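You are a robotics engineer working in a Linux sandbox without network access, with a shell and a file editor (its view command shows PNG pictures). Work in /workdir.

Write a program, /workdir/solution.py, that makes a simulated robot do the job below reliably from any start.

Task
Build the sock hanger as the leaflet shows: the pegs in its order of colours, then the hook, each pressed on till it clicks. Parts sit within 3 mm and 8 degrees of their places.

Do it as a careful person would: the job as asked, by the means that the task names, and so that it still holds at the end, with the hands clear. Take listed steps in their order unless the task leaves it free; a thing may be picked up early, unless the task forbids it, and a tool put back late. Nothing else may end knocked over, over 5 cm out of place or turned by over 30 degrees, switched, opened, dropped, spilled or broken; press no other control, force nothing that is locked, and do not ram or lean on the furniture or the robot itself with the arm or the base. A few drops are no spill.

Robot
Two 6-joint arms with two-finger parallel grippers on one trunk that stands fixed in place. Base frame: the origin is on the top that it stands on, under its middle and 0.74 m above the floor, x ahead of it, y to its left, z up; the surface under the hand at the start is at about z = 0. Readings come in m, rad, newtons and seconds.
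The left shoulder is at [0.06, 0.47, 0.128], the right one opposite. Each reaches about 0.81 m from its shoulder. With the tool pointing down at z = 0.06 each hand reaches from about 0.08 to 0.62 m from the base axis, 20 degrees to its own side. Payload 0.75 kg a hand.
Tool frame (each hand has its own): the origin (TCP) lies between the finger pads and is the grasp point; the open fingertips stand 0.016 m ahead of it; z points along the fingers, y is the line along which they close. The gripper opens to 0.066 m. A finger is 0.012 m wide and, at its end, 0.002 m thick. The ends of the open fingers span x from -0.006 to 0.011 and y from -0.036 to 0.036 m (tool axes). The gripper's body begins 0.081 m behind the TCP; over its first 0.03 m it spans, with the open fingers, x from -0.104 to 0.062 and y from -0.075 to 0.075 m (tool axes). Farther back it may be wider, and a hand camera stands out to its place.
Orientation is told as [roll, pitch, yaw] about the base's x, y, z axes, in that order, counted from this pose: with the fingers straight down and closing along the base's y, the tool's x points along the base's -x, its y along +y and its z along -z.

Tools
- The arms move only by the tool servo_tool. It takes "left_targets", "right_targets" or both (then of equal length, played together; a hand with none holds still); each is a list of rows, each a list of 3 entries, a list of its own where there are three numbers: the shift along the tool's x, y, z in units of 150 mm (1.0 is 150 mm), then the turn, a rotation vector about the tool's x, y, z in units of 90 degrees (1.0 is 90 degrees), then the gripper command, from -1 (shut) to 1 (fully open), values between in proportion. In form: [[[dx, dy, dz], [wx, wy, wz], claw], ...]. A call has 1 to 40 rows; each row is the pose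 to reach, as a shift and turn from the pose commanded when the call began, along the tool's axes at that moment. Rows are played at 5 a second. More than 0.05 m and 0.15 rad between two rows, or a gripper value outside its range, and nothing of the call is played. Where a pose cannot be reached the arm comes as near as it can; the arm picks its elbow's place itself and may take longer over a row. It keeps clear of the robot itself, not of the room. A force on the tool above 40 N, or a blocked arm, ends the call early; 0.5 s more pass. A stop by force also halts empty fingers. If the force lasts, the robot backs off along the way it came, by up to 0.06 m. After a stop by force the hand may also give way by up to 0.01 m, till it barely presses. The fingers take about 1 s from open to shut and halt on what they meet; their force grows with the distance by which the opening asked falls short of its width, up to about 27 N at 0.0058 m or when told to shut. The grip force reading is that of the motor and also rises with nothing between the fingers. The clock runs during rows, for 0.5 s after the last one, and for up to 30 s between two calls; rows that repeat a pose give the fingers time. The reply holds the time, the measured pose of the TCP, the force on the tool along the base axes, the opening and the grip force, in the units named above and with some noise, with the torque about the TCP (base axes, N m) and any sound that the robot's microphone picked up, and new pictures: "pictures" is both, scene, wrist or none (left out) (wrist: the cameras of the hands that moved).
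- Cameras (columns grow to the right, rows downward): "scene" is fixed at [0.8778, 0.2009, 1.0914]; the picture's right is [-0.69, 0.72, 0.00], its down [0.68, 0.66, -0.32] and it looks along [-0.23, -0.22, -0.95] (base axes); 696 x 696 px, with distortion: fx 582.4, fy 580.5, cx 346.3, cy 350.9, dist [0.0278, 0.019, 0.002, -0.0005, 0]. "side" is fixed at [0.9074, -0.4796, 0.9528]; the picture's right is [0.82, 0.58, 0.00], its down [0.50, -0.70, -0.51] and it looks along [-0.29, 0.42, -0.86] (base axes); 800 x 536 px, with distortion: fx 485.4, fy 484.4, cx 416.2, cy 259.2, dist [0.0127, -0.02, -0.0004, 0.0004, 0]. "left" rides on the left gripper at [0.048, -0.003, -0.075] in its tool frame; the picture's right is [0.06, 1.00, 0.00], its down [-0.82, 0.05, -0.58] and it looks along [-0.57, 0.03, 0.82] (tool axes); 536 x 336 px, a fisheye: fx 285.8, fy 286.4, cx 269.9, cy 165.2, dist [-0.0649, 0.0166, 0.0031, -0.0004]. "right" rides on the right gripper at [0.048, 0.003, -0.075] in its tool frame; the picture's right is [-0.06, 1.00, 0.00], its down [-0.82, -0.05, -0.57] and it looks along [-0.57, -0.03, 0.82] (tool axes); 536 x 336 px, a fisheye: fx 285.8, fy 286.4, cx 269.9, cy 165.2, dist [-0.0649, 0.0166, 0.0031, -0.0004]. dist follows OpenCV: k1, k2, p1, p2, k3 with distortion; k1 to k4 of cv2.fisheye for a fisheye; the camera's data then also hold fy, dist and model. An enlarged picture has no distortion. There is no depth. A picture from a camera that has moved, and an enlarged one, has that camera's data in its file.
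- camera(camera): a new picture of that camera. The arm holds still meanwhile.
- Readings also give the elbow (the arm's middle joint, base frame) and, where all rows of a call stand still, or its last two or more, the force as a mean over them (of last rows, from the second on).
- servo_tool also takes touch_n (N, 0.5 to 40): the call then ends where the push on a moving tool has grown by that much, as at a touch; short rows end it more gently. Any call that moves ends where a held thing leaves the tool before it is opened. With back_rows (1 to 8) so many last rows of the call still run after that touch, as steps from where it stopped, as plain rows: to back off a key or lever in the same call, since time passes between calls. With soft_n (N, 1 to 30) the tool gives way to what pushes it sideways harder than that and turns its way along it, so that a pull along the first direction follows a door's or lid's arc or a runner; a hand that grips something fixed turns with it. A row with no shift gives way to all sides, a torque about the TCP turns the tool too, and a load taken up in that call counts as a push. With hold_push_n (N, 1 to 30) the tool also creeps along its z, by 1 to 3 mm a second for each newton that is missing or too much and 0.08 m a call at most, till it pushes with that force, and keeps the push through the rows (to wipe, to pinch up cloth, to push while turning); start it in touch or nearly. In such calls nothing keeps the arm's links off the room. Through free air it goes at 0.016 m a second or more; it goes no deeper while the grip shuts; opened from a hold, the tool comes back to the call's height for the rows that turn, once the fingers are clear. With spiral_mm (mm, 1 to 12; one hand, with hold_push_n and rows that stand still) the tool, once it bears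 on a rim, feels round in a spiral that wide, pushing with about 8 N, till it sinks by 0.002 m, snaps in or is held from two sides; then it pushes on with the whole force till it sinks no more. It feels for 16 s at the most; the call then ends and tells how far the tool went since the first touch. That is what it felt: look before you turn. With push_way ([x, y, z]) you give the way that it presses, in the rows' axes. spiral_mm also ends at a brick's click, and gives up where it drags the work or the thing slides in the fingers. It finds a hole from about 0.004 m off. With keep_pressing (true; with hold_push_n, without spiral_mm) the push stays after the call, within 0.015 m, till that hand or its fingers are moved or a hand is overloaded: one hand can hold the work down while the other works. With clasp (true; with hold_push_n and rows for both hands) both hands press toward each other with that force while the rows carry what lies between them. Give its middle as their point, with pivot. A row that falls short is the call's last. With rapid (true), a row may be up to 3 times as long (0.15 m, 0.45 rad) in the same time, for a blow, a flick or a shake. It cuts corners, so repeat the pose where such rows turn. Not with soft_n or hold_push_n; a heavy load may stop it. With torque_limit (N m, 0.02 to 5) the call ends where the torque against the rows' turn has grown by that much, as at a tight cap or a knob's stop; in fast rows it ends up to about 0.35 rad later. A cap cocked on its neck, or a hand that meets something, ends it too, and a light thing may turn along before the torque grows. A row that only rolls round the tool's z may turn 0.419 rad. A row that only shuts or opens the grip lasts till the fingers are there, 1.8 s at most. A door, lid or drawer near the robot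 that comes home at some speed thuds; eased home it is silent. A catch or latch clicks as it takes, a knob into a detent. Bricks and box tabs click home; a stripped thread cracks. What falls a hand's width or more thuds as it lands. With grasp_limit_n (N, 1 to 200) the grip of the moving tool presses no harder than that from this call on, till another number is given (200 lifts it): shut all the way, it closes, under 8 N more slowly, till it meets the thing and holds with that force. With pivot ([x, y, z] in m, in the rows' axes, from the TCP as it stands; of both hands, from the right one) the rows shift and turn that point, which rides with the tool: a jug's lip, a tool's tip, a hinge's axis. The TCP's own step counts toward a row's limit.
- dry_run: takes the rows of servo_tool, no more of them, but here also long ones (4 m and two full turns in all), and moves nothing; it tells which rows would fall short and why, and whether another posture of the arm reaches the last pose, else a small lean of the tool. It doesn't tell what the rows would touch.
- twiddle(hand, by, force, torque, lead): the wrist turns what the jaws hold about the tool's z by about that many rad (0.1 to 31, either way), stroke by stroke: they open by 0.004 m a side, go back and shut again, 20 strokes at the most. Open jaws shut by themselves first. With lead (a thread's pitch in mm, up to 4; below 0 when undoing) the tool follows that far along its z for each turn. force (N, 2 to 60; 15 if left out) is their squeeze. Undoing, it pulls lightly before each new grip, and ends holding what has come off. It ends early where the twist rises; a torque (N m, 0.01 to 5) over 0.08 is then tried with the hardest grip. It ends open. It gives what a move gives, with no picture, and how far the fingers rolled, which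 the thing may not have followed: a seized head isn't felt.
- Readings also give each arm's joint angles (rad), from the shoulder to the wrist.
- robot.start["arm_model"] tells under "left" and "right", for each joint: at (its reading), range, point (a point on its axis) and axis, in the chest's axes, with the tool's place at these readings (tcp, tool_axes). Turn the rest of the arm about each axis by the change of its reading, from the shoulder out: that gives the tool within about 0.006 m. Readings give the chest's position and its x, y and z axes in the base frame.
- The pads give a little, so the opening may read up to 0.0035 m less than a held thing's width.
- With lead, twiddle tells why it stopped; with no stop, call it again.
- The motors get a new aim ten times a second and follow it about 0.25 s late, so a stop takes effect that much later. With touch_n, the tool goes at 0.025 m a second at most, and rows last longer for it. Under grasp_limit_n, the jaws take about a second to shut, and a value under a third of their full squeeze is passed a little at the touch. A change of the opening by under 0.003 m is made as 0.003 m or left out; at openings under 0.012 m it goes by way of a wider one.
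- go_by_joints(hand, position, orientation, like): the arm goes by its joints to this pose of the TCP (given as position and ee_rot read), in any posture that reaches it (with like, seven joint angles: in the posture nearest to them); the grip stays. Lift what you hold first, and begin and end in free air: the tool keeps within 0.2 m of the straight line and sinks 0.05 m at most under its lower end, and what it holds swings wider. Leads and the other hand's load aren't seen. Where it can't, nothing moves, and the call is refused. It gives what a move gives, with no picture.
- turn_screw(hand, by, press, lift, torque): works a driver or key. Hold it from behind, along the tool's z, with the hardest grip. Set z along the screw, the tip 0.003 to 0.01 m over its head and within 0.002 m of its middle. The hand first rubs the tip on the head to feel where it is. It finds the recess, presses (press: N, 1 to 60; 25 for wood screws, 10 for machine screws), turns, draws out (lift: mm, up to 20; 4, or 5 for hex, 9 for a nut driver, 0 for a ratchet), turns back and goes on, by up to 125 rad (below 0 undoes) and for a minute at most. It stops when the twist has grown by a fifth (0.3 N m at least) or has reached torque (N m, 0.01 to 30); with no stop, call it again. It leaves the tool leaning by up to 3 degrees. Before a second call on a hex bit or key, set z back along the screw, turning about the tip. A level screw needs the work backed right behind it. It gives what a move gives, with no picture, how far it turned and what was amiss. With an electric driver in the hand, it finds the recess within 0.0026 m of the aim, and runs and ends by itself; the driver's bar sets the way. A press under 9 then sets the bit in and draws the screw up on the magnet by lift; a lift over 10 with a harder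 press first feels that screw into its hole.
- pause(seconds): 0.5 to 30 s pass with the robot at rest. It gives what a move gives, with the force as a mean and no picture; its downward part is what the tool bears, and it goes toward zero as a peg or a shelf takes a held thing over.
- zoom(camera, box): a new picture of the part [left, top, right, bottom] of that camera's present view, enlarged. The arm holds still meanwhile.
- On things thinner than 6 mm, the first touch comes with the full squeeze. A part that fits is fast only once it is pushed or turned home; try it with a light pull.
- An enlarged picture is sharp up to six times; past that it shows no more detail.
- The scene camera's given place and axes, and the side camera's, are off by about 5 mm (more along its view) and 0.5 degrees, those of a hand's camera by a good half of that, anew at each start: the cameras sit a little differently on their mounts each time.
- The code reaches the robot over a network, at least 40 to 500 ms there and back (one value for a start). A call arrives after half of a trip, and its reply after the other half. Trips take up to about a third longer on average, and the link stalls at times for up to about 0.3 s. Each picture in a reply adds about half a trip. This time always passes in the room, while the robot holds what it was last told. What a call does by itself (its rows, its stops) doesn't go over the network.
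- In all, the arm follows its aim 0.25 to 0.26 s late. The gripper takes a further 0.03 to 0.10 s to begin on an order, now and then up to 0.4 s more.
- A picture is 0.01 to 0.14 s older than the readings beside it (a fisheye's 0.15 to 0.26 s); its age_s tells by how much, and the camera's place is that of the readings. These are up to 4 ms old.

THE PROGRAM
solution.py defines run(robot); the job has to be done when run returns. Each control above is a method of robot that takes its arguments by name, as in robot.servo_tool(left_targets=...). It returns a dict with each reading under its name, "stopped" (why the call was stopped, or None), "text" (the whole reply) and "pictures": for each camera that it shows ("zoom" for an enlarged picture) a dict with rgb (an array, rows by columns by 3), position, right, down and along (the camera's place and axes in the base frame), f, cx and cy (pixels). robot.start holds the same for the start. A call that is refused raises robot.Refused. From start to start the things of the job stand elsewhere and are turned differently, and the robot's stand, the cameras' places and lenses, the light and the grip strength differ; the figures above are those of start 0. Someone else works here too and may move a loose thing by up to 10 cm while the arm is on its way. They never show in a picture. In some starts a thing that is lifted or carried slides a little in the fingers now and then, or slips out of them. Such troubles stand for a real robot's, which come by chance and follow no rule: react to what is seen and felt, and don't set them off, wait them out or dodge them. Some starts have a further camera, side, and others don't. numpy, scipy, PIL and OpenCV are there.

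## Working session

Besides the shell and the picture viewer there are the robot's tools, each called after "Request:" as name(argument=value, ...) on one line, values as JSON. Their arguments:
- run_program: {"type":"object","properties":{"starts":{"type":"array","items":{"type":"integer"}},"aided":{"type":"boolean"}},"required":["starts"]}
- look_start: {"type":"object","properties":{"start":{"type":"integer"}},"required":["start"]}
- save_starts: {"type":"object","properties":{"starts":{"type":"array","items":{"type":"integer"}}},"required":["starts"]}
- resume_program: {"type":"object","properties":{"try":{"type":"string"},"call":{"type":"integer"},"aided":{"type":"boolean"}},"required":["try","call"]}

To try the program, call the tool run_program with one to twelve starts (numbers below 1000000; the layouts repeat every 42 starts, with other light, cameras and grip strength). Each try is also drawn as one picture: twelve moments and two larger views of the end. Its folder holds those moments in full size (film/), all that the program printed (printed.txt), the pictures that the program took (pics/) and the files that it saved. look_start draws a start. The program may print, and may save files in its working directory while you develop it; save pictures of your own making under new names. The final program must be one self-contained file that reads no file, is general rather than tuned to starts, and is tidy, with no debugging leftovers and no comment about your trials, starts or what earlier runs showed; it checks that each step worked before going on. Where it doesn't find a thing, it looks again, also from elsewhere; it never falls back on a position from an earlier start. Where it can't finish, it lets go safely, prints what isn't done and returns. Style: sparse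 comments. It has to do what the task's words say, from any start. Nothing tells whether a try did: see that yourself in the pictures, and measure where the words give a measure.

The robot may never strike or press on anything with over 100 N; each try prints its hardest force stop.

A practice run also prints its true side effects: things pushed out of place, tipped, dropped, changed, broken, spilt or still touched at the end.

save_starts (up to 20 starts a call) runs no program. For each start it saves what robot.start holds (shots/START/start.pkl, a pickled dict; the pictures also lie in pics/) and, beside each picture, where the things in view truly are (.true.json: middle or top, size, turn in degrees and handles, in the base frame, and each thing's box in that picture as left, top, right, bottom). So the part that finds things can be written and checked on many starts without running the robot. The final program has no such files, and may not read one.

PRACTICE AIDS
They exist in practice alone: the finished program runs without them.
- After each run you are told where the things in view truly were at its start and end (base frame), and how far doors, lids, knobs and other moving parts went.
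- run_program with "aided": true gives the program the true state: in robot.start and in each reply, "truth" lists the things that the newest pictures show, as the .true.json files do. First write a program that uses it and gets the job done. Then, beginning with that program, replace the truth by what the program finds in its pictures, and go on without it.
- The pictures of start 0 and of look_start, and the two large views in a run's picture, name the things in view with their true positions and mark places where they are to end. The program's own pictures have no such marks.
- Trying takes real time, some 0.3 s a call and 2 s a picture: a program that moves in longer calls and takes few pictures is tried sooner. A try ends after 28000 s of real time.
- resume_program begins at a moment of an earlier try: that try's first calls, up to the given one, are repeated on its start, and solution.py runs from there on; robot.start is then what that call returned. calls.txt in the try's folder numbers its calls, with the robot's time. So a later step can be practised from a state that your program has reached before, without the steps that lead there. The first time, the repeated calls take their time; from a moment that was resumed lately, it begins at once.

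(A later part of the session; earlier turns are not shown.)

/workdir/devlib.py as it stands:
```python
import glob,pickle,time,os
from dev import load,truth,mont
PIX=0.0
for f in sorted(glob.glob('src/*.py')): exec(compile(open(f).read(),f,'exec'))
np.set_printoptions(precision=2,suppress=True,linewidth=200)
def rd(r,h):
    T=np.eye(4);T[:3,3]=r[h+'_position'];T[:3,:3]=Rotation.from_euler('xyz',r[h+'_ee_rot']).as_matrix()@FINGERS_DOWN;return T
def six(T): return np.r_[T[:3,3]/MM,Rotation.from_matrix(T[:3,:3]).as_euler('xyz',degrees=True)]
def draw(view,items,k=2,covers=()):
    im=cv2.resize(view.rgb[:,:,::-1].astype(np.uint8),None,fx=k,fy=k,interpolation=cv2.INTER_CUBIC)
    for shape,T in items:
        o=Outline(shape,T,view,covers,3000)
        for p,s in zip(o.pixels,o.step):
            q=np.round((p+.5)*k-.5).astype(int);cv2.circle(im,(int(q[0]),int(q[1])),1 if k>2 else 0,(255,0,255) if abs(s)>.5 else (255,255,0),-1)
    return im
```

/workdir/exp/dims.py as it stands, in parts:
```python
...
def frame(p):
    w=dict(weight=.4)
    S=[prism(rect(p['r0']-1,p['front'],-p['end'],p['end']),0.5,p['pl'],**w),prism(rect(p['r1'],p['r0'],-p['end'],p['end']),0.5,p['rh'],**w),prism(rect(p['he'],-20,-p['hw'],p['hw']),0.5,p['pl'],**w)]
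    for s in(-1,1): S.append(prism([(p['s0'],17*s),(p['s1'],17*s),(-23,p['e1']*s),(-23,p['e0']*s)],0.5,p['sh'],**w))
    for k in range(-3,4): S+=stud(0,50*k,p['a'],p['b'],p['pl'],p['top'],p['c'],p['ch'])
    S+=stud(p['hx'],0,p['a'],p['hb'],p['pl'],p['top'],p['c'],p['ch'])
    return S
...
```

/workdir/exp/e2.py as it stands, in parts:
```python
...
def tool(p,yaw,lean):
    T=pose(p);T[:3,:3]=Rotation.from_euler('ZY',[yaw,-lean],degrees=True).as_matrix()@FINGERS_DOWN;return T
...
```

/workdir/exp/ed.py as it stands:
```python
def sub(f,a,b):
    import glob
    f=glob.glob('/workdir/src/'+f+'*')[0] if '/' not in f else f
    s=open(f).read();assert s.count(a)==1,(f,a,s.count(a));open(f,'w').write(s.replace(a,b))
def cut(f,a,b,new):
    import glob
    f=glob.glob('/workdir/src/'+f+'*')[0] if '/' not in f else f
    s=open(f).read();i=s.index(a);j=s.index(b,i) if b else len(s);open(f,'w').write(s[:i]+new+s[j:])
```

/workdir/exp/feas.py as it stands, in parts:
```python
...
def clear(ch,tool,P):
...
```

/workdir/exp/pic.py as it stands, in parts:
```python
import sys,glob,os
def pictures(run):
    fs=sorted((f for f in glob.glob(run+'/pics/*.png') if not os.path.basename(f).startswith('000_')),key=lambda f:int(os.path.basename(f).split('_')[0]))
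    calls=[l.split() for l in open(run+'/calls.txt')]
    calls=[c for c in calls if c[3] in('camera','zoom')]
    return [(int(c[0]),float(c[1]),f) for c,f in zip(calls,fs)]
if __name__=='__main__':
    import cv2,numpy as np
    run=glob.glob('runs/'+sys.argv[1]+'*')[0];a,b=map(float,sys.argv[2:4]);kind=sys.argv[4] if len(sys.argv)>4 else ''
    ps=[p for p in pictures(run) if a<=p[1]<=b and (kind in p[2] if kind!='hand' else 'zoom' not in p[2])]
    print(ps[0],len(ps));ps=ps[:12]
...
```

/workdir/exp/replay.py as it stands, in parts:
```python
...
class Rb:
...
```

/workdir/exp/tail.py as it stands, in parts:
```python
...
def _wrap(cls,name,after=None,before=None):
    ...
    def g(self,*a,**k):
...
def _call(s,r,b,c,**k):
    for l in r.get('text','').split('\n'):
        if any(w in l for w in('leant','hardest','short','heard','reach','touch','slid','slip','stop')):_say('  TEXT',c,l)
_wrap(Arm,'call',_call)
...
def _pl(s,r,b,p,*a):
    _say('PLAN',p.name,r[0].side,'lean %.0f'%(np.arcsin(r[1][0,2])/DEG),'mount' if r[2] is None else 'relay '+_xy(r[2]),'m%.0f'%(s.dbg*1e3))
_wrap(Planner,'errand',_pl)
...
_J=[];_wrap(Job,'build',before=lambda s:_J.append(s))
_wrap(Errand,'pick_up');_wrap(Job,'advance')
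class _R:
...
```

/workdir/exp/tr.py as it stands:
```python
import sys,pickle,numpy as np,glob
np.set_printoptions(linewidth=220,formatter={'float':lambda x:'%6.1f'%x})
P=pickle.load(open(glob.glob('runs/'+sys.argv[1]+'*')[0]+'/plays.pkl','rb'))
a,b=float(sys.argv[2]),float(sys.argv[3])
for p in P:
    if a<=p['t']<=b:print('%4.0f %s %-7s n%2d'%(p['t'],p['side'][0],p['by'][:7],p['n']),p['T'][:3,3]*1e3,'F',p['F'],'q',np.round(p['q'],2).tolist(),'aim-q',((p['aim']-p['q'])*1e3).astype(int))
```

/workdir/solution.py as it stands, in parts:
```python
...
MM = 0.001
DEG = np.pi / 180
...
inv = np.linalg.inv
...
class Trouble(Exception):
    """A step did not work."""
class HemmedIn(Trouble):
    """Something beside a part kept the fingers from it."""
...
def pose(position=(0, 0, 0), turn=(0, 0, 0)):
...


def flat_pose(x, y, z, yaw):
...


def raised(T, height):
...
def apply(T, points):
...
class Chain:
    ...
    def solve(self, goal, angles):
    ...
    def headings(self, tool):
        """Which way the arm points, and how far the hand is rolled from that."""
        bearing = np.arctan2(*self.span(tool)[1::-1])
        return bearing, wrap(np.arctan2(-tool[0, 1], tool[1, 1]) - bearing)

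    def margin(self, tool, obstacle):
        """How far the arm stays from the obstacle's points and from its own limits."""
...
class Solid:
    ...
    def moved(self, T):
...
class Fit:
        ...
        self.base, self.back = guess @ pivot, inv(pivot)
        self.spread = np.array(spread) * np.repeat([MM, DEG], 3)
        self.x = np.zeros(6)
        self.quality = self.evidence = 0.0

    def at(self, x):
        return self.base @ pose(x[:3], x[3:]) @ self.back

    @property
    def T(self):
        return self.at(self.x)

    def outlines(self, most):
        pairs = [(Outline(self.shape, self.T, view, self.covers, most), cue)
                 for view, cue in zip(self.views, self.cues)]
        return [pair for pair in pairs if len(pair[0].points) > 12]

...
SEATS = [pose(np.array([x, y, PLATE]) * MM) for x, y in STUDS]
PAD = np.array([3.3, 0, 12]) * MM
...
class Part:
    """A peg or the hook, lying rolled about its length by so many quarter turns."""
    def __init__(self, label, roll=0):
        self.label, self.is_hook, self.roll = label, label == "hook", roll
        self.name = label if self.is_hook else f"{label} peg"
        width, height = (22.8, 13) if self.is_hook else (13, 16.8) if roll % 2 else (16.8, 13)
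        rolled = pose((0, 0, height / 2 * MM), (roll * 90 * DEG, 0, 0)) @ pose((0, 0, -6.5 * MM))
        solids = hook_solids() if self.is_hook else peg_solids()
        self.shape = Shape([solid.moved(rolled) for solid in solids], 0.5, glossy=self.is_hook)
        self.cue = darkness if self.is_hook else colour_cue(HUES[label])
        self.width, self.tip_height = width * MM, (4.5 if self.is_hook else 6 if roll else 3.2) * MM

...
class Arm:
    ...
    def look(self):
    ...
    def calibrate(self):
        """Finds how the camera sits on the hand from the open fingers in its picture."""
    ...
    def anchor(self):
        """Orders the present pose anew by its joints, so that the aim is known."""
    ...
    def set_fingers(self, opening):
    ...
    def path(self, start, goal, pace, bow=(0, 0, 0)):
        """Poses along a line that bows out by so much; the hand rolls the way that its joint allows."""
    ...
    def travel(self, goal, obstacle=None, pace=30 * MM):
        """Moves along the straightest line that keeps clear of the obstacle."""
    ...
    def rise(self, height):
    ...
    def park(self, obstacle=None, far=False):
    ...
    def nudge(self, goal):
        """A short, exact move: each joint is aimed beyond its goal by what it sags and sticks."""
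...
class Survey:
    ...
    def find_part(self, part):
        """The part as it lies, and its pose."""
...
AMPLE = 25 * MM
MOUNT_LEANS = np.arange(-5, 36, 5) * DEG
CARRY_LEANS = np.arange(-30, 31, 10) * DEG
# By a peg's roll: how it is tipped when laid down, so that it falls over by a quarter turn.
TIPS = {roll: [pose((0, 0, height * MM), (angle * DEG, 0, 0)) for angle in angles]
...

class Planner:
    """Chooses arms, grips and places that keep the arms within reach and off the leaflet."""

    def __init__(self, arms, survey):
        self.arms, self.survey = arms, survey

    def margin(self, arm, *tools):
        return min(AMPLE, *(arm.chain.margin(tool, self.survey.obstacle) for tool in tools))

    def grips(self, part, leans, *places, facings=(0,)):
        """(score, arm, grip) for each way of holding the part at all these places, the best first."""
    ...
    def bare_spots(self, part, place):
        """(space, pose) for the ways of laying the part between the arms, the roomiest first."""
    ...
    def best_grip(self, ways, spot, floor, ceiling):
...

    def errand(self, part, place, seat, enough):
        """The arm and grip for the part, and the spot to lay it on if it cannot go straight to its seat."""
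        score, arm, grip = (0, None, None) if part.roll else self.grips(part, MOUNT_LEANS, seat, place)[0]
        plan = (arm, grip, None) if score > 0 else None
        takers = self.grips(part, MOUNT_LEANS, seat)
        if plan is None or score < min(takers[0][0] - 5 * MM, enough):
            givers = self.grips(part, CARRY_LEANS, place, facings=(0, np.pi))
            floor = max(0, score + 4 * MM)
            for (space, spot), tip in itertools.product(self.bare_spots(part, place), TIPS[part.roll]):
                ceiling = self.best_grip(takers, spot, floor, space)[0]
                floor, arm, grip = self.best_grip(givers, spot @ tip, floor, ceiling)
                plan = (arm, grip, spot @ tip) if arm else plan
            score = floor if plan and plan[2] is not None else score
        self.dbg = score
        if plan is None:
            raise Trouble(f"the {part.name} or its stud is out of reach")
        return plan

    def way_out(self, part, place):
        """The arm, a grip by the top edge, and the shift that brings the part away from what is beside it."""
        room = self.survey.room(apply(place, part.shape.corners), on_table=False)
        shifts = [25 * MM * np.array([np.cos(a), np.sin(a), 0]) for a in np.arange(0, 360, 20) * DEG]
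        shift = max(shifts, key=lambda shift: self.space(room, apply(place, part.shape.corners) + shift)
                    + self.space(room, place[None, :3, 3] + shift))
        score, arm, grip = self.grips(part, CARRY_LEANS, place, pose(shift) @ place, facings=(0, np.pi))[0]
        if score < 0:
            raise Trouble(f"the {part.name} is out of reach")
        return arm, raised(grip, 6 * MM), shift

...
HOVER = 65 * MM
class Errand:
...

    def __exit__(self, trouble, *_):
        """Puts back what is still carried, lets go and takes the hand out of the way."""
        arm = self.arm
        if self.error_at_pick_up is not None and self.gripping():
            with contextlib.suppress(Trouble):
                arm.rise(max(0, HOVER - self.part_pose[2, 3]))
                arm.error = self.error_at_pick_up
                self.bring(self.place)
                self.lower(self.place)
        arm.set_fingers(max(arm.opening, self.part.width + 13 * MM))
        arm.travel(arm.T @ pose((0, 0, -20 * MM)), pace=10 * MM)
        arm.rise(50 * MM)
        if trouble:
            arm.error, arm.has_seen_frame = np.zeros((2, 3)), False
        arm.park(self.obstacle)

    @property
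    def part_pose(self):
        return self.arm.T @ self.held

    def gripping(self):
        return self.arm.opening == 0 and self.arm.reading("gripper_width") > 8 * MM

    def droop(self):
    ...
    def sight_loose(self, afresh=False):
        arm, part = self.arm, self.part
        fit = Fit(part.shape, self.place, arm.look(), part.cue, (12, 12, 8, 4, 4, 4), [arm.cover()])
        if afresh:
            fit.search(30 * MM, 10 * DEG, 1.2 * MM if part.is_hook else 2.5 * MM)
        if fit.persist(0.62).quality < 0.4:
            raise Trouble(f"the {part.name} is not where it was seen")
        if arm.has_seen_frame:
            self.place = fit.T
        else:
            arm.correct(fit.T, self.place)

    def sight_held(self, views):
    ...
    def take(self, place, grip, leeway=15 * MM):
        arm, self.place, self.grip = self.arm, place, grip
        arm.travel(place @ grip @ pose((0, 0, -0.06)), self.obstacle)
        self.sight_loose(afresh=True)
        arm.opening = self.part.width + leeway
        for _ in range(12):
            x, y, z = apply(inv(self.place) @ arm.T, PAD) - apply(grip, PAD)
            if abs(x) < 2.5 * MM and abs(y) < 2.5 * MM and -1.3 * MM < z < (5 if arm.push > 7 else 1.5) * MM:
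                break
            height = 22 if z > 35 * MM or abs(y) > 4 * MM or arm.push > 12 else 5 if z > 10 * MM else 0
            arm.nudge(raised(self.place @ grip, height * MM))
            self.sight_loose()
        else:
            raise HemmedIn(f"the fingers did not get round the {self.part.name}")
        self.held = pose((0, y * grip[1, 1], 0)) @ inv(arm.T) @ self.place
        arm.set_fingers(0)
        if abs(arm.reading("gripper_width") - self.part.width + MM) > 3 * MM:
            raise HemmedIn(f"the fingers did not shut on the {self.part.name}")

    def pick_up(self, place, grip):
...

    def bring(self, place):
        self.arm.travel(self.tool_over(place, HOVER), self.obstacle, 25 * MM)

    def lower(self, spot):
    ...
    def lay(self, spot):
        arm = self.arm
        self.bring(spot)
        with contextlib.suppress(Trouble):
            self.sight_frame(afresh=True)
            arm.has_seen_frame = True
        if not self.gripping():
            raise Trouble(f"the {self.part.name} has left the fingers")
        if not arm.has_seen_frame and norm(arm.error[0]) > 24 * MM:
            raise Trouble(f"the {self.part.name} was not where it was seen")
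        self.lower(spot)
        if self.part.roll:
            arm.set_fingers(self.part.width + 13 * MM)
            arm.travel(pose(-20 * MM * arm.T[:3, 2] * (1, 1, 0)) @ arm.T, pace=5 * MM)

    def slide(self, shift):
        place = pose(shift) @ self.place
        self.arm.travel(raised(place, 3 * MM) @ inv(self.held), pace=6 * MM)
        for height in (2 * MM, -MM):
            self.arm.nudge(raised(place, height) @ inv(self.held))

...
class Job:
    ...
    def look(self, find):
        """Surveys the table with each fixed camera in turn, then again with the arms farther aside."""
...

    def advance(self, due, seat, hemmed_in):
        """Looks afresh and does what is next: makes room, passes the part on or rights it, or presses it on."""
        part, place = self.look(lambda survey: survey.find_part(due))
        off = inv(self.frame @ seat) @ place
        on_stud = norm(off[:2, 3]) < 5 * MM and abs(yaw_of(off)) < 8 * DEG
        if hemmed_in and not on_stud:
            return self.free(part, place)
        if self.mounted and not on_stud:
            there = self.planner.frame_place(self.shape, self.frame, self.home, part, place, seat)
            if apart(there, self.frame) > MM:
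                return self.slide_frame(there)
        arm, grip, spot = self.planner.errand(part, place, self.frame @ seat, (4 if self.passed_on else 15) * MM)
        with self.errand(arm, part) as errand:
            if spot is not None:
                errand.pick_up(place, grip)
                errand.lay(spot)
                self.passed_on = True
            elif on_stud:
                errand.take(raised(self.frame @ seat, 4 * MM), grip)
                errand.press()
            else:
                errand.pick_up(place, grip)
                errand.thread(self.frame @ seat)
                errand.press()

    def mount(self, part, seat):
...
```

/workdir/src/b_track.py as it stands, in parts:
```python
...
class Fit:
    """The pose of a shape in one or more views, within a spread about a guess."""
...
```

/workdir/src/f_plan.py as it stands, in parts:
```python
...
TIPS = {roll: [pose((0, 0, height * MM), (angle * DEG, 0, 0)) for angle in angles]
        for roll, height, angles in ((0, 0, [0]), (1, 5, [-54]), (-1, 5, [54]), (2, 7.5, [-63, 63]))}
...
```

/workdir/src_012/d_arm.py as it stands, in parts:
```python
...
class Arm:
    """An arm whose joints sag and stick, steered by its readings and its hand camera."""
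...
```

```bash
cd /workdir
for s in 0 13 8; do echo "== $s"; tac runs/014_start$s/log.txt | grep -m12 loose | tac | sed 's/moved \[[^]]*\]//' | cut -c1-90; done; grep -h "loose" runs/013*/log.txt | sed 's/.*F\[//' | awk '{print int($3+0)}' | sort -n | uniq -c | tail -8 | tr '\n' ';'; ./py - <<'E'
from replay import *
R=Rb('013_start87');print(Arm(R,'left').chain.limits)
E
```

```text
== 0
   loose [ -1.3  -1.0  20.5]  79 t526 F[ -2.1  -0.2   0.4] w31.6 
   loose [ -0.2  -0.8   6.1]  77 t528 F[ -2.8   0.2   4.6] w31.6 
   loose [ -0.2  -0.7   6.2]  78 t530 F[ -4.9  -0.8   8.6] w31.9 
   loose [ -0.2  -0.7   6.2]  78 t531 F[ -6.3   0.4  10.9] w31.9 
   loose [ -0.1  -0.6   6.2]  78 t533 F[ -7.5  -0.9   9.1] w31.9 
   loose [ -0.1  -0.6   6.2]  78 t535 F[ -7.8  -0.6  11.2] w31.9 
   loose [ -0.2  -0.5   6.2]  76 t537 F[ -7.8  -0.9  12.2] w32.2 
   loose [ -2.7  -1.2  13.4]  78 t539 F[  0.5   0.1  -2.8] w31.6 
   loose [ -1.1   0.3   6.2]  77 t541 F[ -3.6  -0.6   6.3] w31.9 
   loose [ -1.1   0.3   6.0]  78 t543 F[ -7.4  -0.6  13.5] w31.9 
   loose [ -3.1   0.0  14.8]  79 t545 F[  0.3   0.6  -3.2] w31.6 
   loose [ -3.1   1.3   6.0]  77 t546 F[ -5.4   0.3   9.9] w31.9 
== 13
   loose [ -3.0  -1.4  20.1]  82 t509 F[ -4.3  -1.2   0.4] w31.5 
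   loose [ -0.4  -0.5   5.4]  81 t511 F[ -1.7  -0.1   3.9] w31.9 
   loose [ -0.3  -0.4   5.5]  81 t513 F[ -1.5   0.4  11.0] w31.9 
   loose [ -0.4  -0.3   5.6]  81 t514 F[ -6.6  -0.7  10.3] w31.9 
   loose [ -0.4  -0.3   5.6]  81 t516 F[ -7.4  -0.5  10.4] w31.9 
   loose [ -0.4  -0.4   5.5]  81 t518 F[ -7.1  -0.1  10.9] w31.9 
   loose [ -0.3  -0.3   5.5]  81 t519 F[ -8.0  -0.3  13.1] w31.9 
   loose [ -2.7   0.4  15.7]  82 t521 F[  0.2   0.2  -2.0] w31.5 
   loose [ -1.8   0.1   5.5]  81 t523 F[ -4.6   1.2   7.0] w31.9 
   loose [ -1.8   0.1   5.5]  81 t525 F[ -3.1   0.7  14.3] w31.9 
   loose [ -2.5  -0.7  14.5]  82 t527 F[ -0.5   0.1  -2.2] w31.5 
   loose [ -2.4  -0.9   5.4]  81 t529 F[ -5.1   0.1   7.7] w31.9 
== 8
   loose [  4.4   0.7   3.4]  80x13 t847 F[ -4.9  -0.9   0.7] w31.6 snap
   loose [  0.2   0.6   1.3]  79 t850 F[  5.2   0.0  -1.1] w31.6 snap
   loose [-28.7   3.2  53.9]  68 t885 F[ -4.0  -2.1   0.1] w65.5 
   loose [ -2.7  -2.2  17.4]  62 t889 F[ -4.5  -0.6   0.0] w31.6 
   loose [  6.5  -0.1   5.9]  81x13 t891 F[ -0.5   0.0   5.7] w31.6 
   loose [  4.0  -0.0   6.2]  81 t894 F[  5.3   0.2   1.4] w31.6 
   loose [  3.9   0.1   6.1]  82 t896 F[  1.1  -0.2  10.9] w31.6 
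   loose [  3.9   0.1   6.0]  82 t898 F[  0.7  -0.8  12.9] w32.0 
   loose [ -1.1  -0.5  17.8]  75 t900 F[ -0.5   0.2  -2.3] w31.6 
   loose [ -0.7  -0.3   2.3]  81 t903 F[  0.5   0.7   1.8] w31.6 
   loose [  0.5  -0.1   2.1]  82 t904 F[  0.9  -0.3   0.1] w32.0 
   loose [ -0.1  -0.3   1.2]  81 t906 F[  1.8  -0.1   0.8] w31.6 
      5 -2;     49 -1;    392 0;    217 1;     41 2;      1 3;[[-3.05  3.05]
 [-1.82  1.22]
 [ 0.03  3.11]
 [-3.05  3.05]
 [-1.83  2.2 ]
 [-3.05  3.05]]
```

```bash
cd /workdir; cat > /tmp/e.py <<'E'
from ed import sub,cut
sub('a','np.arctan2(-tool[0, 1], tool[1, 1])','np.arctan2(-tool[0, 1] - tool[1, 0], tool[1, 1] - tool[0, 0])')
sub('c','        rolled = pose(','        self.rolled = pose(')
sub('c','solid.moved(rolled)','solid.moved(self.rolled)')
sub('c','6 if roll else 3.2','5 if roll % 2 else 3.2')
cut('f',"# By a peg's roll",'\n\nclass Planner','')
cut('f','    def errand(self','    def way_out','''    def relay(self, part, place, givers, takers, floor=0):
        """The arm, grip and spot for laying the part where one of the takers can have it."""
        plan = None
        for space, spot in self.bare_spots(part, place):
            ceiling = self.best_grip(takers, spot, floor, space)[0]
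            floor, arm, grip = self.best_grip(givers, spot, floor, ceiling)
            plan = (arm, grip, spot) if arm else plan
        return plan

    def offers(self, peg):
        """The grips with which a rolled peg can be held out with its top toward the other hand."""
        return [(AMPLE, arm, peg.grip(lean * DEG * np.cos(facing), facing))
                for facing, lean, arm in itertools.product((0, np.pi), (10, 20, 0, 30, -10), self.arms)
                if peg.roll == 2 or peg.roll * arm.sign * np.cos(facing) > 0]

    def errand(self, part, place, seat, enough):
        """The arm and grip for the part, and the spot to lay it on first if it is of no use where it lies."""
        takers = self.offers(part) if part.roll else self.grips(part, MOUNT_LEANS, seat)
        score, arm, grip = self.best_grip(takers, place, 0, AMPLE)
        plan = (arm, grip, None) if arm else None
        if plan is None or score < min(takers[0][0] - 5 * MM, enough):
            givers = self.grips(part, CARRY_LEANS, place, facings=(0, np.pi))
            plan = self.relay(part, place, givers, takers, score + 4 * MM if plan else 0) or plan
        if plan is None:
            raise Trouble(f"the {part.name} or its stud is out of reach")
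        return plan

    def take_over(self, peg, place, seat, giver, grip):
        """The other arm, its grip on the jaws of the peg held out to it, and the spot to lay it on."""
        arm = next(arm for arm in self.arms if arm is not giver)
        grip = pose((30 * MM, 0, 0)) @ (peg.grip(-10 * DEG) if grip[1, 1] > 0 else peg.grip(10 * DEG, np.pi))
        plan = self.relay(peg, place, [(AMPLE, arm, grip)], self.grips(peg, MOUNT_LEANS, seat))
        if plan is None:
            raise Trouble(f"there is no room to lay the {peg.name} down")
        return plan

''')
cut('g','    def __exit__','    @property','''    def __exit__(self, trouble, *_):
        """Puts back what is still carried, and leaves."""
        arm = self.arm
        if self.error_at_pick_up is not None and self.gripping():
            with contextlib.suppress(Trouble):
                arm.rise(max(0, HOVER - self.part_pose[2, 3]))
                arm.error = self.error_at_pick_up
                self.bring(self.place)
                self.lower(self.place)
        if trouble:
            arm.error, arm.has_seen_frame = np.zeros((2, 3)), False
        if self.place is not None:
            self.leave()

    def leave(self):
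        """Lets go and takes the hand out of the way."""
        arm, self.place = self.arm, None
        arm.set_fingers(max(arm.opening, self.part.width + 13 * MM))
        arm.travel(arm.T @ pose((0, 0, -20 * MM)), pace=10 * MM)
        arm.rise(50 * MM)
        arm.park(self.obstacle)

''')
sub('g','''        if arm.has_seen_frame:
''','''        if arm.has_seen_frame or self.place[2, 3] > HOVER:
''')
cut('g','        for _ in range(12):\n            x, y, z = apply','        self.held = pose((0, y','''        before = np.inf
        for tries in itertools.count():
            x, y, z = apply(inv(self.place) @ arm.T, PAD) - apply(grip, PAD)
            if abs(x) < 2.5 * MM and abs(y) < 2.5 * MM and -1.3 * MM < z < (3 if arm.push > 7 else 1.5) * MM:
                break
            if tries == 12 or arm.push > 7 and z > 3 * MM and abs(z - before) < 0.7 * MM:
                raise HemmedIn(f"the fingers did not get round the {self.part.name}")
            height = 22 if z > 35 * MM or abs(y) > 4 * MM or arm.push > 12 else 5 if z > 10 * MM else 0
            arm.nudge(self.place @ raised(grip, height * MM))
            self.sight_loose()
            before = z
''')
sub('g','''    def bring(self, place):''','''    def hold_out(self):
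        """Turns the held peg's top toward the other hand, in the air between the arms."""
        roll = -self.arm.sign * abs(self.part.roll) * 45 * DEG
        meeting = pose((0.45, 0, 0.17), (roll, 0, 0)) @ flat_pose(0, 0, 0, 0 if self.grip[1, 1] > 0 else np.pi)
        self.arm.travel(meeting @ self.grip, self.obstacle, 25 * MM)
        self.sight_held(self.arm.look())

    def take_over(self, giver, grip, spot):
        self.take(giver.part_pose @ giver.part.rolled, grip)
        self.place, self.error_at_pick_up = spot, self.arm.error
        giver.leave()
        self.sight_held(self.arm.look())

    def bring(self, place):''')
cut('g','''        if self.part.roll:
            arm.set_fingers''','\n    def slide(self','')
sub('g','''    def advance(self''','''    def set_upright(self, giver, seat):
        giver.hold_out()
        peg = Part(giver.part.label)
        arm, grip, spot = self.planner.take_over(peg, giver.place, self.frame @ seat, giver.arm, giver.grip)
        with self.errand(arm, peg) as errand:
            errand.take_over(giver, grip, spot)
            errand.lay(spot)

    def advance(self''')
sub('g','''            elif on_stud:
''','''            elif part.roll:
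                errand.pick_up(place, grip)
                self.set_upright(errand, seat)
            elif on_stud:
''')
sub('g','if self.mounted and not on_stud:','if self.mounted and not on_stud and not part.roll:')
T='/workdir/exp/tail.py'
sub(T,"'m%.0f'%(s.dbg*1e3)","'m%.0f'%(1e3*s.margin(r[0],a[0]@r[1],(a[0] if p.roll else a[1] if r[2] is None else r[2])@r[1]))")
sub(T,"_wrap(Errand,'pick_up');","_wrap(Errand,'pick_up');_wrap(Errand,'hold_out');_wrap(Errand,'take_over');")
sub(T,"if any(w in l for w in","if 'stops so far' not in l and any(w in l for w in")
E
./py /tmp/e.py && ./mk
cat > /tmp/a.py <<'E'
from replay import *
R=Rb('013_start87')
for side in('right','left'):
  A=Arm(R,side)
  for st in (pose((.37,.6*A.sign,.16),(0,np.pi,0)),flat_pose(.5,.3*A.sign,.07,1.5)@Part('red').grip(.2),flat_pose(.5,.3*A.sign,.07,-2)@Part('red').grip(.2)):
   for k in(1,2):
    M=pose((.45,0,.17),(-A.sign*k*45*DEG,0,0))@Part('red').grip(10*DEG);q=A.angles
    for T in A.path(A.T,st,.03):q=A.chain.solve(T,q)
    Q=[q]
    for T in A.path(st,M,.03):Q.append(A.chain.solve(T,Q[-1]))
    Q=np.array(Q);print(side,k,Q[-1],'min pitch %.2f max|r| %.2f %.2f'%(Q[:,4].min(),abs(Q[:,3]).max(),abs(Q[:,5]).max()),len(Q))
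E
./py /tmp/a.py
cat > exp/roll.py <<'E'

# ---- practice only: roll a peg over on purpose, then let the program right it; then lay one by a rim
RIM=44
def _roll_build(s):
    for arm in s.arms:
        arm.anchor();arm.park();arm.calibrate()
    _J.append(s)
    for lab,k,seat in(('red',2,0),('purple',1,6),('yellow',1,1)):
      try:
        part,place=s.look(lambda v:v.find_part(Part(lab)))
        fake=Part(lab);fake.roll=k if k==2 else -k;want=Part(lab,k);fake.rolled=inv(want.rolled)
        arm,grip,spot=s.planner.errand(fake,place,s.frame@SEATS[seat],4*MM)
        if spot is not None:
            k=-k;fake.roll=-k;want=Part(lab,k);fake.rolled=inv(want.rolled);arm,grip,spot=s.planner.errand(fake,place,s.frame@SEATS[seat],4*MM)
        with s.errand(arm,fake) as g:
            g.pick_up(place,grip);g.hold_out()
            arm,grip,spot=s.planner.take_over(want,place,s.frame@SEATS[seat],g.arm,g.grip)
            with s.errand(arm,want) as e:
                e.take_over(g,grip,spot);e.lay(spot)
      except Trouble as t:print('prep',str(t)[:70])
      seq=[]
      for _ in range(4):
        try:
            seq.append(s.look(lambda v:v.find_part(Part(lab)))[0].roll)
            if seq[-1]==0:break
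            s.advance(Part(lab),SEATS[seat],False)
        except Trouble as t:print('Setback',str(t)[:70])
      print(lab,k,'rolls',seq)
    part,place=s.look(lambda v:v.find_part(Part('green')))
    _,arm,grip=s.planner.grips(part,CARRY_LEANS,place)[0]
    d=np.random.default_rng(int(place[0,3]*1e6)).uniform(RIM-10,RIM-4)
    with s.errand(arm,part) as e:
        e.pick_up(place,grip);spot=e.place@pose((0,-d*MM,0));e.bring(spot);e.lower(spot);arm.set_fingers(.0205);arm.rise(.03)
    print('gap %.0f'%(RIM-d))
    s.mount(Part('green'),SEATS[0])
Job.build=_roll_build
E
cat exp/roll.py >> solution.py; python3 -m pyflakes solution.py | head -5
```

```text
right 1 [0.73 0.44 1.3  0.61 0.79 0.5 ] min pitch 0.79 max|r| 0.61 0.50 21
right 2 [ 0.62  0.53  1.72  2.13  0.98 -0.85] min pitch 0.95 max|r| 2.13 0.85 21
right 1 [0.73 0.44 1.3  0.61 0.79 0.5 ] min pitch 0.79 max|r| 0.62 1.28 28
right 2 [ 0.62  0.53  1.72  2.13  0.98 -0.85] min pitch 0.98 max|r| 2.13 1.28 38
right 1 [0.73 0.44 1.3  0.61 0.79 0.5 ] min pitch 0.69 max|r| 0.61 2.44 32
right 2 [ 0.62  0.53  1.72 -4.15  0.98  5.43] min pitch 0.06 max|r| 4.15 5.43 39
left 1 [0.73 0.44 1.3  0.61 0.79 0.5 ] min pitch 0.79 max|r| 0.61 0.50 21
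left 2 [ 0.62  0.53  1.72  2.13  0.98 -0.85] min pitch 0.95 max|r| 2.13 0.85 21
left 1 [0.73 0.44 1.3  0.61 0.79 0.5 ] min pitch 0.72 max|r| 0.61 1.99 26
left 2 [ 0.62  0.53  1.72  2.13  0.98 -0.85] min pitch 0.12 max|r| 2.14 1.99 34
left 1 [0.73 0.44 1.3  0.61 0.79 0.5 ] min pitch 0.79 max|r| 0.63 1.77 33
left 2 [ 0.62  0.53  1.72  2.13  0.98 -0.85] min pitch 0.98 max|r| 2.13 1.77 43
python3.13: No module named pyflakes
```

```bash
cd /workdir; cat > /tmp/e.py <<'E'
from ed import sub,cut
cut('g','        roll = -self.arm.sign','        self.sight_held(self.arm.look())','''        level = flat_pose(0, 0, 0, 0 if self.grip[1, 1] > 0 else np.pi) @ self.grip
        for roll in (0, -self.arm.sign * abs(self.part.roll) * 45 * DEG):
            self.arm.travel(pose(MEETING, (roll, 0, 0)) @ level, self.obstacle, 25 * MM)
''')
sub('g','HOVER = 65 * MM\n','HOVER = 65 * MM\nMEETING = (0.45, 0, 0.17)\n')
sub('g','''    def bring(self, place):
''','''    def bring(self, place):
        if abs(self.arm.T[2, 1]) > 0.5:
            self.arm.travel(pose(MEETING, (0, np.pi, 0)), self.obstacle)
''')
E
./py /tmp/e.py && ./mk; cat exp/roll.py >> solution.py
```

```text
(no output)
```

Request:
run_program(starts=[0,34,60,87])

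```text
start 0: the program ran to its end; ended at 1495 s after 1102 calls; force stops 0; side effects: none; picture: runs/015_start0/film.png
truly, at the start (base frame, m): sock hanger frame middle [0.475, 0.004, 0.009], turned 104.0 degrees; red sock peg middle [0.504, -0.274, 0.011], turned 78.0 degrees; orange sock peg middle [0.56, 0.389, 0.011], turned 106.0 degrees; yellow sock peg middle [0.612, -0.296, 0.011], turned 78.0 degrees; green sock peg middle [0.589, -0.404, 0.011], turned 78.0 degrees; teal sock peg middle [0.542, 0.451, 0.011], turned 106.0 degrees; blue sock peg middle [0.482, -0.382, 0.011], turned 78.0 degrees; purple sock peg middle [0.577, 0.326, 0.011], turned 106.0 degrees; hanger hook middle [0.45, 0.357, 0.01], turned 106.0 degrees; hanger leaflet middle [0.224, -0.029, 0.133], turned 83.0 degrees; hanger peg tray middle [0.55, -0.34, 0.007], turned 78.0 degrees; hanger hook tray middle [0.505, 0.373, 0.007], turned 106.0 degrees
truly, at the end (base frame, m): sock hanger frame middle [0.485, 0.005, 0.009], turned 105.0 degrees; red sock peg middle [0.398, 0.015, 0.007], turned 170.0 degrees; orange sock peg middle [0.56, 0.389, 0.011], turned 106.0 degrees; yellow sock peg middle [0.409, -0.172, 0.007], turned 91.0 degrees; green sock peg middle [0.583, -0.124, 0.01], turned 105.0 degrees; teal sock peg middle [0.542, 0.451, 0.011], turned 106.0 degrees; blue sock peg middle [0.484, -0.383, 0.011], turned 78.0 degrees; purple sock peg middle [0.565, 0.197, 0.007], turned 130.0 degrees; hanger hook middle [0.45, 0.357, 0.01], turned 106.0 degrees; hanger hook tray middle [0.505, 0.373, 0.007], turned 106.0 degrees; hanger peg tray middle [0.552, -0.341, 0.007], turned 78.0 degrees
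red 2 rolls [2, 0]
purple 1 rolls [1, 0]
yellow 1 rolls [1, 0]
gap 8
Setback: the fingers did not get round the green peg.
Setback: the green peg did not click.
Setback: the green peg did not click.
Setback: the green peg did not click.
Setback: the green peg did not click.
Setback: the green peg did not click.
Setback: the green peg did not click.
Setback: the green peg did not click.
Setback: the green peg did not click.
Setback: the green peg did not click.
Setback: the green peg did not click.
Setback: the green peg did not click.
Setback: the green peg did not click.
Setback: the green peg did not click.
Setback: the green peg did not click.
Setback: the green peg did not click.
Setback: the green peg did not click.
Setback: the fingers did not get round the green peg.
Setback: the green peg did not click.
Not done: the green peg would not go on. Still to go on: red, orange, yellow, green, teal, blue, purple, hook.
real 1576 s

start 34: the program ran to its end; ended at 1360 s after 1012 calls; force stops 1, the hardest at 40 N; side effects: none; picture: runs/015_start34/film.png
truly, at the start (base frame, m): sock hanger frame middle [0.435, 0.01, 0.009], turned 81.0 degrees; red sock peg middle [0.41, -0.315, 0.011], turned 111.0 degrees; orange sock peg middle [0.511, 0.322, 0.011], turned 90.0 degrees; yellow sock peg middle [0.513, -0.276, 0.011], turned 111.0 degrees; green sock peg middle [0.552, -0.379, 0.011], turned 111.0 degrees; teal sock peg middle [0.512, 0.387, 0.011], turned 90.0 degrees; blue sock peg middle [0.45, -0.418, 0.011], turned 111.0 degrees; purple sock peg middle [0.511, 0.257, 0.011], turned 90.0 degrees; hanger hook middle [0.397, 0.323, 0.01], turned 90.0 degrees; hanger leaflet middle [0.181, -0.019, 0.133], turned 85.0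 degrees; hanger hook tray middle [0.455, 0.323, 0.007], turned 90.0 degrees; hanger peg tray middle [0.484, -0.346, 0.007], turned 111.0 degrees
truly, at the end (base frame, m): sock hanger frame middle [0.427, 0.001, 0.009], turned 78.0 degrees; red sock peg middle [0.351, 0.02, 0.007], turned 170.0 degrees; orange sock peg middle [0.511, 0.322, 0.011], turned 90.0 degrees; yellow sock peg middle [0.427, -0.302, 0.011], turned 113.0 degrees; green sock peg middle [0.455, -0.158, 0.01], turned 78.0 degrees; teal sock peg middle [0.512, 0.387, 0.011], turned 90.0 degrees; blue sock peg middle [0.452, -0.418, 0.011], turned 111.0 degrees; purple sock peg middle [0.364, -0.091, 0.007], turned 10.0 degrees; hanger hook middle [0.397, 0.323, 0.01], turned 90.0 degrees; hanger peg tray middle [0.486, -0.346, 0.007], turned 111.0 degrees; hanger hook tray middle [0.455, 0.323, 0.007], turned 90.0 degrees
red 2 rolls [2, 0]
prep the purple peg is not where it was seen
Setback the left arm was stopped: stopped in row 20 (left hand): the force on 
purple 1 rolls [1, 1, 0]
prep the yellow peg is not where it was seen
yellow 1 rolls [0]
gap 7
Setback: the fingers did not get round the green peg.
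Setback: the green peg did not click.
Setback: the green peg did not click.
Setback: the green peg did not click.
Setback: the green peg did not click.
Setback: the green peg did not click.
Setback: the green peg did not click.
Setback: the green peg did not click.
Setback: the green peg did not click.
Setback: the green peg did not click.
Setback: the green peg did not click.
Setback: the green peg did not click.
Setback: the green peg did not click.
Setback: the green peg did not click.
Setback: the green peg did not click.
Setback: the green peg did not click.
Setback: the green peg did not click.
Setback: the green peg did not click.
Setback: the green peg did not click.
Not done: the green peg would not go on. Still to go on: red, orange, yellow, green, teal, blue, purple, hook.
real 1441 s

start 60: the program ran to its end; ended at 1925 s after 1217 calls; force stops 0; side effects: none; picture: runs/015_start60/film.png
truly, at the start (base frame, m): sock hanger frame middle [0.486, -0.02, 0.009], turned 90.0 degrees; red sock peg middle [0.455, -0.286, 0.011], turned 80.0 degrees; orange sock peg middle [0.575, 0.344, 0.011], turned 62.0 degrees; yellow sock peg middle [0.564, -0.304, 0.011], turned 80.0 degrees; green sock peg middle [0.546, -0.413, 0.011], turned 80.0 degrees; teal sock peg middle [0.606, 0.401, 0.011], turned 62.0 degrees; blue sock peg middle [0.437, -0.394, 0.011], turned 80.0 degrees; purple sock peg middle [0.544, 0.287, 0.011], turned 62.0 degrees; hanger hook middle [0.474, 0.398, 0.01], turned 62.0 degrees; hanger leaflet middle [0.24, 0.041, 0.133], turned 90.0 degrees; hanger peg tray middle [0.504, -0.35, 0.007], turned 80.0 degrees; hanger hook tray middle [0.525, 0.371, 0.007], turned 62.0 degrees
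truly, at the end (base frame, m): sock hanger frame middle [0.482, -0.032, 0.009], turned 88.0 degrees; red sock peg middle [0.429, 0.084, 0.006], turned -10.0 degrees; orange sock peg middle [0.575, 0.344, 0.011], turned 62.0 degrees; yellow sock peg middle [0.38, 0.036, 0.007], turned -170.0 degrees; green sock peg middle [0.537, -0.185, 0.01], turned 88.0 degrees; teal sock peg middle [0.606, 0.401, 0.011], turned 62.0 degrees; blue sock peg middle [0.437, -0.396, 0.011], turned 80.0 degrees; purple sock peg middle [0.397, 0.169, 0.007], turned 91.0 degrees; hanger hook middle [0.474, 0.398, 0.01], turned 62.0 degrees; hanger hook tray middle [0.525, 0.371, 0.007], turned 62.0 degrees; hanger peg tray middle [0.503, -0.351, 0.007], turned 80.0 degrees
Setback the red peg slid in the fingers
Setback the red peg slid in the fingers
Setback the red peg slid in the fingers
Setback the red peg slid in the fingers
red 2 rolls [2, 2, 2, 2]
purple -1 rolls [-1, 0]
yellow 1 rolls [1, 0]
gap 5
Setback: the fingers did not get round the green peg.
Setback: the green peg did not click.
Setback: the green peg did not click.
Setback: the green peg did not click.
Setback: the green peg did not click.
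Setback: the green peg did not click.
Setback: the green peg did not click.
Setback: the green peg did not click.
Setback: the green peg did not click.
Setback: the green peg did not click.
Setback: the green peg did not click.
Setback: the green peg did not click.
Setback: the green peg did not click.
Setback: the green peg did not click.
Setback: the green peg did not click.
Setback: the green peg did not click.
Setback: the green peg did not click.
Setback: the green peg did not click.
Setback: the green peg did not click.
Not done: the green peg would not go on. Still to go on: red, orange, yellow, green, teal, blue, purple, hook.
real 1864 s

start 87: the program ran to its end; ended at 1509 s after 1101 calls; force stops 0; side effects: none; picture: runs/015_start87/film.png
truly, at the start (base frame, m): sock hanger frame middle [0.478, 0.051, 0.009], turned 77.0 degrees; red sock peg middle [0.454, -0.249, 0.011], turned 83.0 degrees; orange sock peg middle [0.567, 0.364, 0.011], turned 81.0 degrees; yellow sock peg middle [0.563, -0.262, 0.011], turned 83.0 degrees; green sock peg middle [0.551, -0.371, 0.011], turned 83.0 degrees; teal sock peg middle [0.577, 0.428, 0.011], turned 81.0 degrees; blue sock peg middle [0.441, -0.358, 0.011], turned 83.0 degrees; purple sock peg middle [0.557, 0.3, 0.011], turned 81.0 degrees; hanger hook middle [0.454, 0.383, 0.01], turned 81.0 degrees; hanger leaflet middle [0.199, 0.015, 0.133], turned 78.0 degrees; hanger hook tray middle [0.511, 0.373, 0.007], turned 81.0 degrees; hanger peg tray middle [0.505, -0.31, 0.007], turned 83.0 degrees
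truly, at the end (base frame, m): sock hanger frame middle [0.472, 0.039, 0.009], turned 75.0 degrees; red sock peg middle [0.38, 0.046, 0.007], turned 169.0 degrees; orange sock peg middle [0.567, 0.364, 0.011], turned 81.0 degrees; yellow sock peg middle [0.379, -0.142, 0.007], turned 90.0 degrees; green sock peg middle [0.492, -0.122, 0.01], turned 75.0 degrees; teal sock peg middle [0.577, 0.428, 0.011], turned 81.0 degrees; blue sock peg middle [0.443, -0.359, 0.011], turned 84.0 degrees; purple sock peg middle [0.426, 0.198, 0.007], turned 90.0 degrees; hanger hook middle [0.454, 0.383, 0.01], turned 81.0 degrees; hanger hook tray middle [0.511, 0.373, 0.007], turned 81.0 degrees; hanger peg tray middle [0.507, -0.311, 0.007], turned 84.0 degrees
red 2 rolls [2, 0]
purple -1 rolls [-1, 0]
yellow 1 rolls [1, 0]
gap 7
Setback: the fingers did not get round the green peg.
Setback: the green peg did not click.
Setback: the green peg did not click.
Setback: the green peg did not click.
Setback: the green peg did not click.
Setback: the green peg did not click.
Setback: the green peg did not click.
Setback: the green peg did not click.
Setback: the green peg did not click.
Setback: the green peg did not click.
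Setback: the green peg did not click.
Setback: the green peg did not click.
Setback: the green peg did not click.
Setback: the green peg did not click.
Setback: the green peg did not click.
Setback: the green peg did not click.
Setback: the green peg did not click.
Setback: the green peg did not click.
Setback: the green peg did not click.
Not done: the green peg would not go on. Still to go on: red, orange, yellow, green, teal, blue, purple, hook.
real 1579 s
```

```bash
cd /workdir; cp -r src src_015
grep -B5 -A1 "TROUBLE" runs/015_start34/log.txt | head -24 | sed 's/moved//' | cut -c1-150; echo ======; grep -B6 -A2 "TROUBLE" runs/015_start60/log.txt | head -10 | cut -c1-150
```

```text
  TEXT servo_tool left hand out of reach, approached as far as the arm can: row 24 (row 24: joint 5 at its end (1 is at the shoulder); short by 0.005 
  TEXT servo_tool left hand out of reach, approached as far as the arm can: row 19 (row 19: joint 5 at its end (1 is at the shoulder); short by 0.008 
  take 85 85 87 87
  TEXT servo_tool right hand out of reach, approached as far as the arm can: row 33 (row 33: joint 5 at its end (1 is at the shoulder); short by 0.009
  TEXT servo_tool right hand out of reach, approached as far as the arm can: row 1 (row 1: joint 5 at its end (1 is at the shoulder); short by 0.004 m
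TROUBLE in sight_loose the purple peg is not where it was seen q 0x25
  TEXT servo_tool right hand out of reach, approached as far as the arm can: row 21 (row 21: joint 4 at its end (1 is at the shoulder); short by 0.011
  TEXT servo_tool right hand out of reach, approached as far as the arm can: row 1 (row 1: joint 4 at its end (1 is at the shoulder); short by 0.007 m
  TEXT servo_tool left hand out of reach, approached as far as the arm can: row 6 (row 6: joint 6 at its end (1 is at the shoulder); short by 0.003 m 
  lower 
TROUBLE in call the left arm refused: row 1 steps farther than a row can; nothing  q 
  TEXT servo_tool left hand out of reach, approached as far as the arm can: row 1 (row 1: joint 6 at its end (1 is at the shoulder); short by 0.008 m 
--
   part purple peg (537 78 -30) ROLL1 31x7 28x7 68 44x7 45x7 58x7
PLAN purple peg left lean 20 mount m25
  take 
  TEXT servo_tool left hand out of reach, approached as far as the arm can: row 1 (row 1: joint 6 at its end (1 is at the shoulder); short by 0.014 m 
   loose [ 26.3  10.8  11.3]  [  0.0   0.0   0.0  -0.0   0.0  -0.0] 80 t278 F[ -1.8   1.5   5.9] w65.2 
TROUBLE in call the left arm refused: row 1 steps farther than a row can; nothing  q 
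  TEXT servo_tool stopped in row 20 (left hand): the force on the tool passed its limit at 40 N (the readings are from after the stop); the commanded 
TROUBLE in play the left arm was stopped: stopped in row 20 (left hand): the force on the tool passed its limit at 40 N (the readings are from after t
survey scene pic 101 leaflet (144 4 -16) frame (464 10 -9) 92 94 86
--
survey scene pic 137 leaflet (144 4 -16) frame (464 10 -9) 93 94 86
======
PLAN red peg right lean 30 mount m25
  take 
   loose [-28.6  -1.6  51.4] moved [  0.0   0.0   0.0  -0.0   0.0   0.0] 78 t129 F[ -3.2  -4.2  -0.3] w65.6 
   loose [ -2.2   2.6  19.6] moved [  0.0   0.0   0.0  -0.0   0.0   0.0] 77 t132 F[ -3.2  -4.8   0.2] w31.6 
   loose [ -0.5   1.1   4.6] moved [  0.0   0.0   0.0  -0.0   0.0   0.0] 76 t135 F[ -3.5  -3.4   1.3] w31.6 
   loose [ -0.2   0.1   0.8] moved [  0.0   0.0   0.0  -0.0   0.0   0.0] 74 t138 F[ -2.6  -2.3   0.6] w31.6 
TROUBLE in pick_up the red peg slid in the fingers q 68 70
  lower 
   end [ -1.0  -0.7  -2.1  -0.0  23.6  -0.5] t160 F[  0.1  -0.3   0.1] w15.6 
--
```

```bash
cd /workdir; grep -m1 -B9 "out of reach" runs/015_start34/log.txt | grep -v loose | cut -c1-120; ./py exp/tr.py 015_start34 190 235 | grep travel | cut -c1-140 | head -5; ./py exp/pic.py 015_start60 137 143 zoom; cp v/p.png v/p1.png;  ./py exp/pic.py 015_start60 180 200 zoom; ./py -c "
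import cv2,numpy as np
a=cv2.imread('v/p1.png');cv2.imwrite('v/p.png',cv2.resize(a,None,fx=.7,fy=.7))"; grep "end \[" runs/015_start60/log.txt | head -6 | cut -c1-60
```

```text
   part red peg (343 -1 80)  84 32x7 65 51x7 50x7 40x7
survey scene pic 73 leaflet (178 -13 -5) frame (464 10 -9) 92 95 86
   part purple peg (481 264 -0)  73 27x7 25x7 29x7 43x7 30x7
PLAN purple peg left lean 30 mount m25
  take 
  TEXT servo_tool left hand out of reach, approached as far as the arm can: row 24 (row 24: joint 5 at its end (1 is at 
 209 l travel  n41 [ 445.2  264.4   75.5] F [   0.1   -1.3    0.2] q [0.65, 0.18, 1.99, -0.62, 0.63, -2.02] aim-q [ 3 -8 -3  1 -2 -5]
 219 l travel  n 5 [ 466.2  258.7   81.2] F [   0.5    0.1   -2.2] q [0.61, 0.22, 1.88, -0.5, 0.66, -2.19] aim-q [ -1 -25 -14  -5  -2   0]
 225 l travel  n36 [ 408.0  146.2  120.4] F [   6.2   -7.1    0.1] q [0.83, 0.96, 0.48, -0.21, 2.2, -0.36] aim-q [ -62  -28  -96  609  -52 1
 230 l travel  n30 [ 430.1  157.5  120.7] F [   1.0    0.4    1.0] q [0.82, 0.99, 0.43, -0.35, 2.18, -1.2] aim-q [-223  168 -435 1286 -324 1
(89, 138.6, 'runs/015_start60/pics/111_zoom.png') 1
(114, 180.1, 'runs/015_start60/pics/140_zoom.png') 6
   end [ -0.7  -0.2   0.8  -0.0   0.2   0.3] t101 F[ -2.2   
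   end [ -1.0  -0.7  -2.1  -0.0  23.6  -0.5] t160 F[  0.1  -
   end [ -0.8  -0.4  -3.2  -0.4  22.8  -0.2] t219 F[ -2.6  -
   end [ -0.9  -1.0  -3.3   0.0  23.3  -0.7] t277 F[ -2.6  -
   end [  0.6  -0.3  -3.5   0.2  22.6   0.0] t336 F[ -1.5  -
   end [ -1.1   0.7   0.6   0.2   0.3  -0.1] t441 F[ -3.9  -
```

View /workdir/v/p.png

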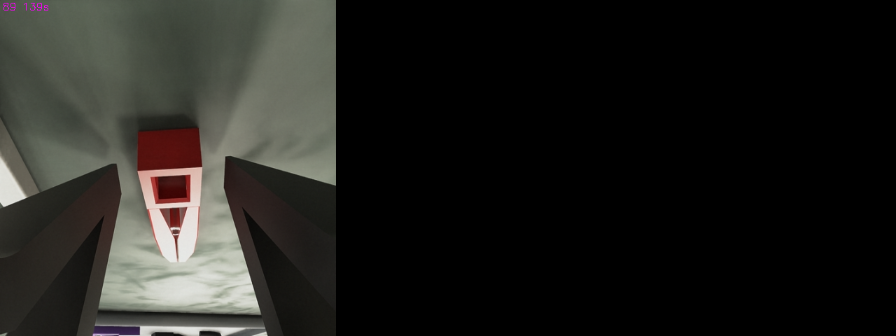

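```bash
cd /workdir; cat > /tmp/a.py <<'E'
from replay import *
from multiprocessing import Pool
R=Rb('015_start60');f=[p for p in R.P if 140<p[1]<150 and 'zoom' in p[2]][0][2];cv2.imwrite('v/p.png',cv2.resize(cv2.imread(f),(336,336)))
def one(run):
    R=Rb(run);out=[];F=[];rf=Fit.refine
    def g(s,*a):F.append(s);return rf(s,*a)
    Fit.refine=g
    for r in R.S:
        if r['fn']=='sight_frame' and r['k'].get('afresh'):
            E=R.errand(r);F.clear()
            try:E.sight_held(E.arm.look())
            except Trouble:pass
            if len(F)==2:
                d=six(inv(F[0].T)@F[1].T)
                out.append((run,int(r['t']),r['part'],int(100*F[0].quality),int(100*F[1].quality),d[[0,2,4]].round()))
    Fit.refine=rf
    return out
O=sum(Pool(2).map(one,[d[5:] for d in sorted(glob.glob('runs/01[35]*'))]),[])
print(len(O),'min best q',sorted(max(o[3:5]) for o in O)[:8])
for o in O:
    if abs(o[5]).max()>2.5:print(*o)
E
OMP_NUM_THREADS=1 ./py /tmp/a.py
```

```text
159 min best q [66, 66, 67, 68, 68, 69, 69, 70]
013_start100 260 green 24 83 [-3. -4. 20.]
013_start100 429 blue 61 80 [-4. -0. -3.]
013_start96 170 orange 19 88 [-5. -4. 28.]
```

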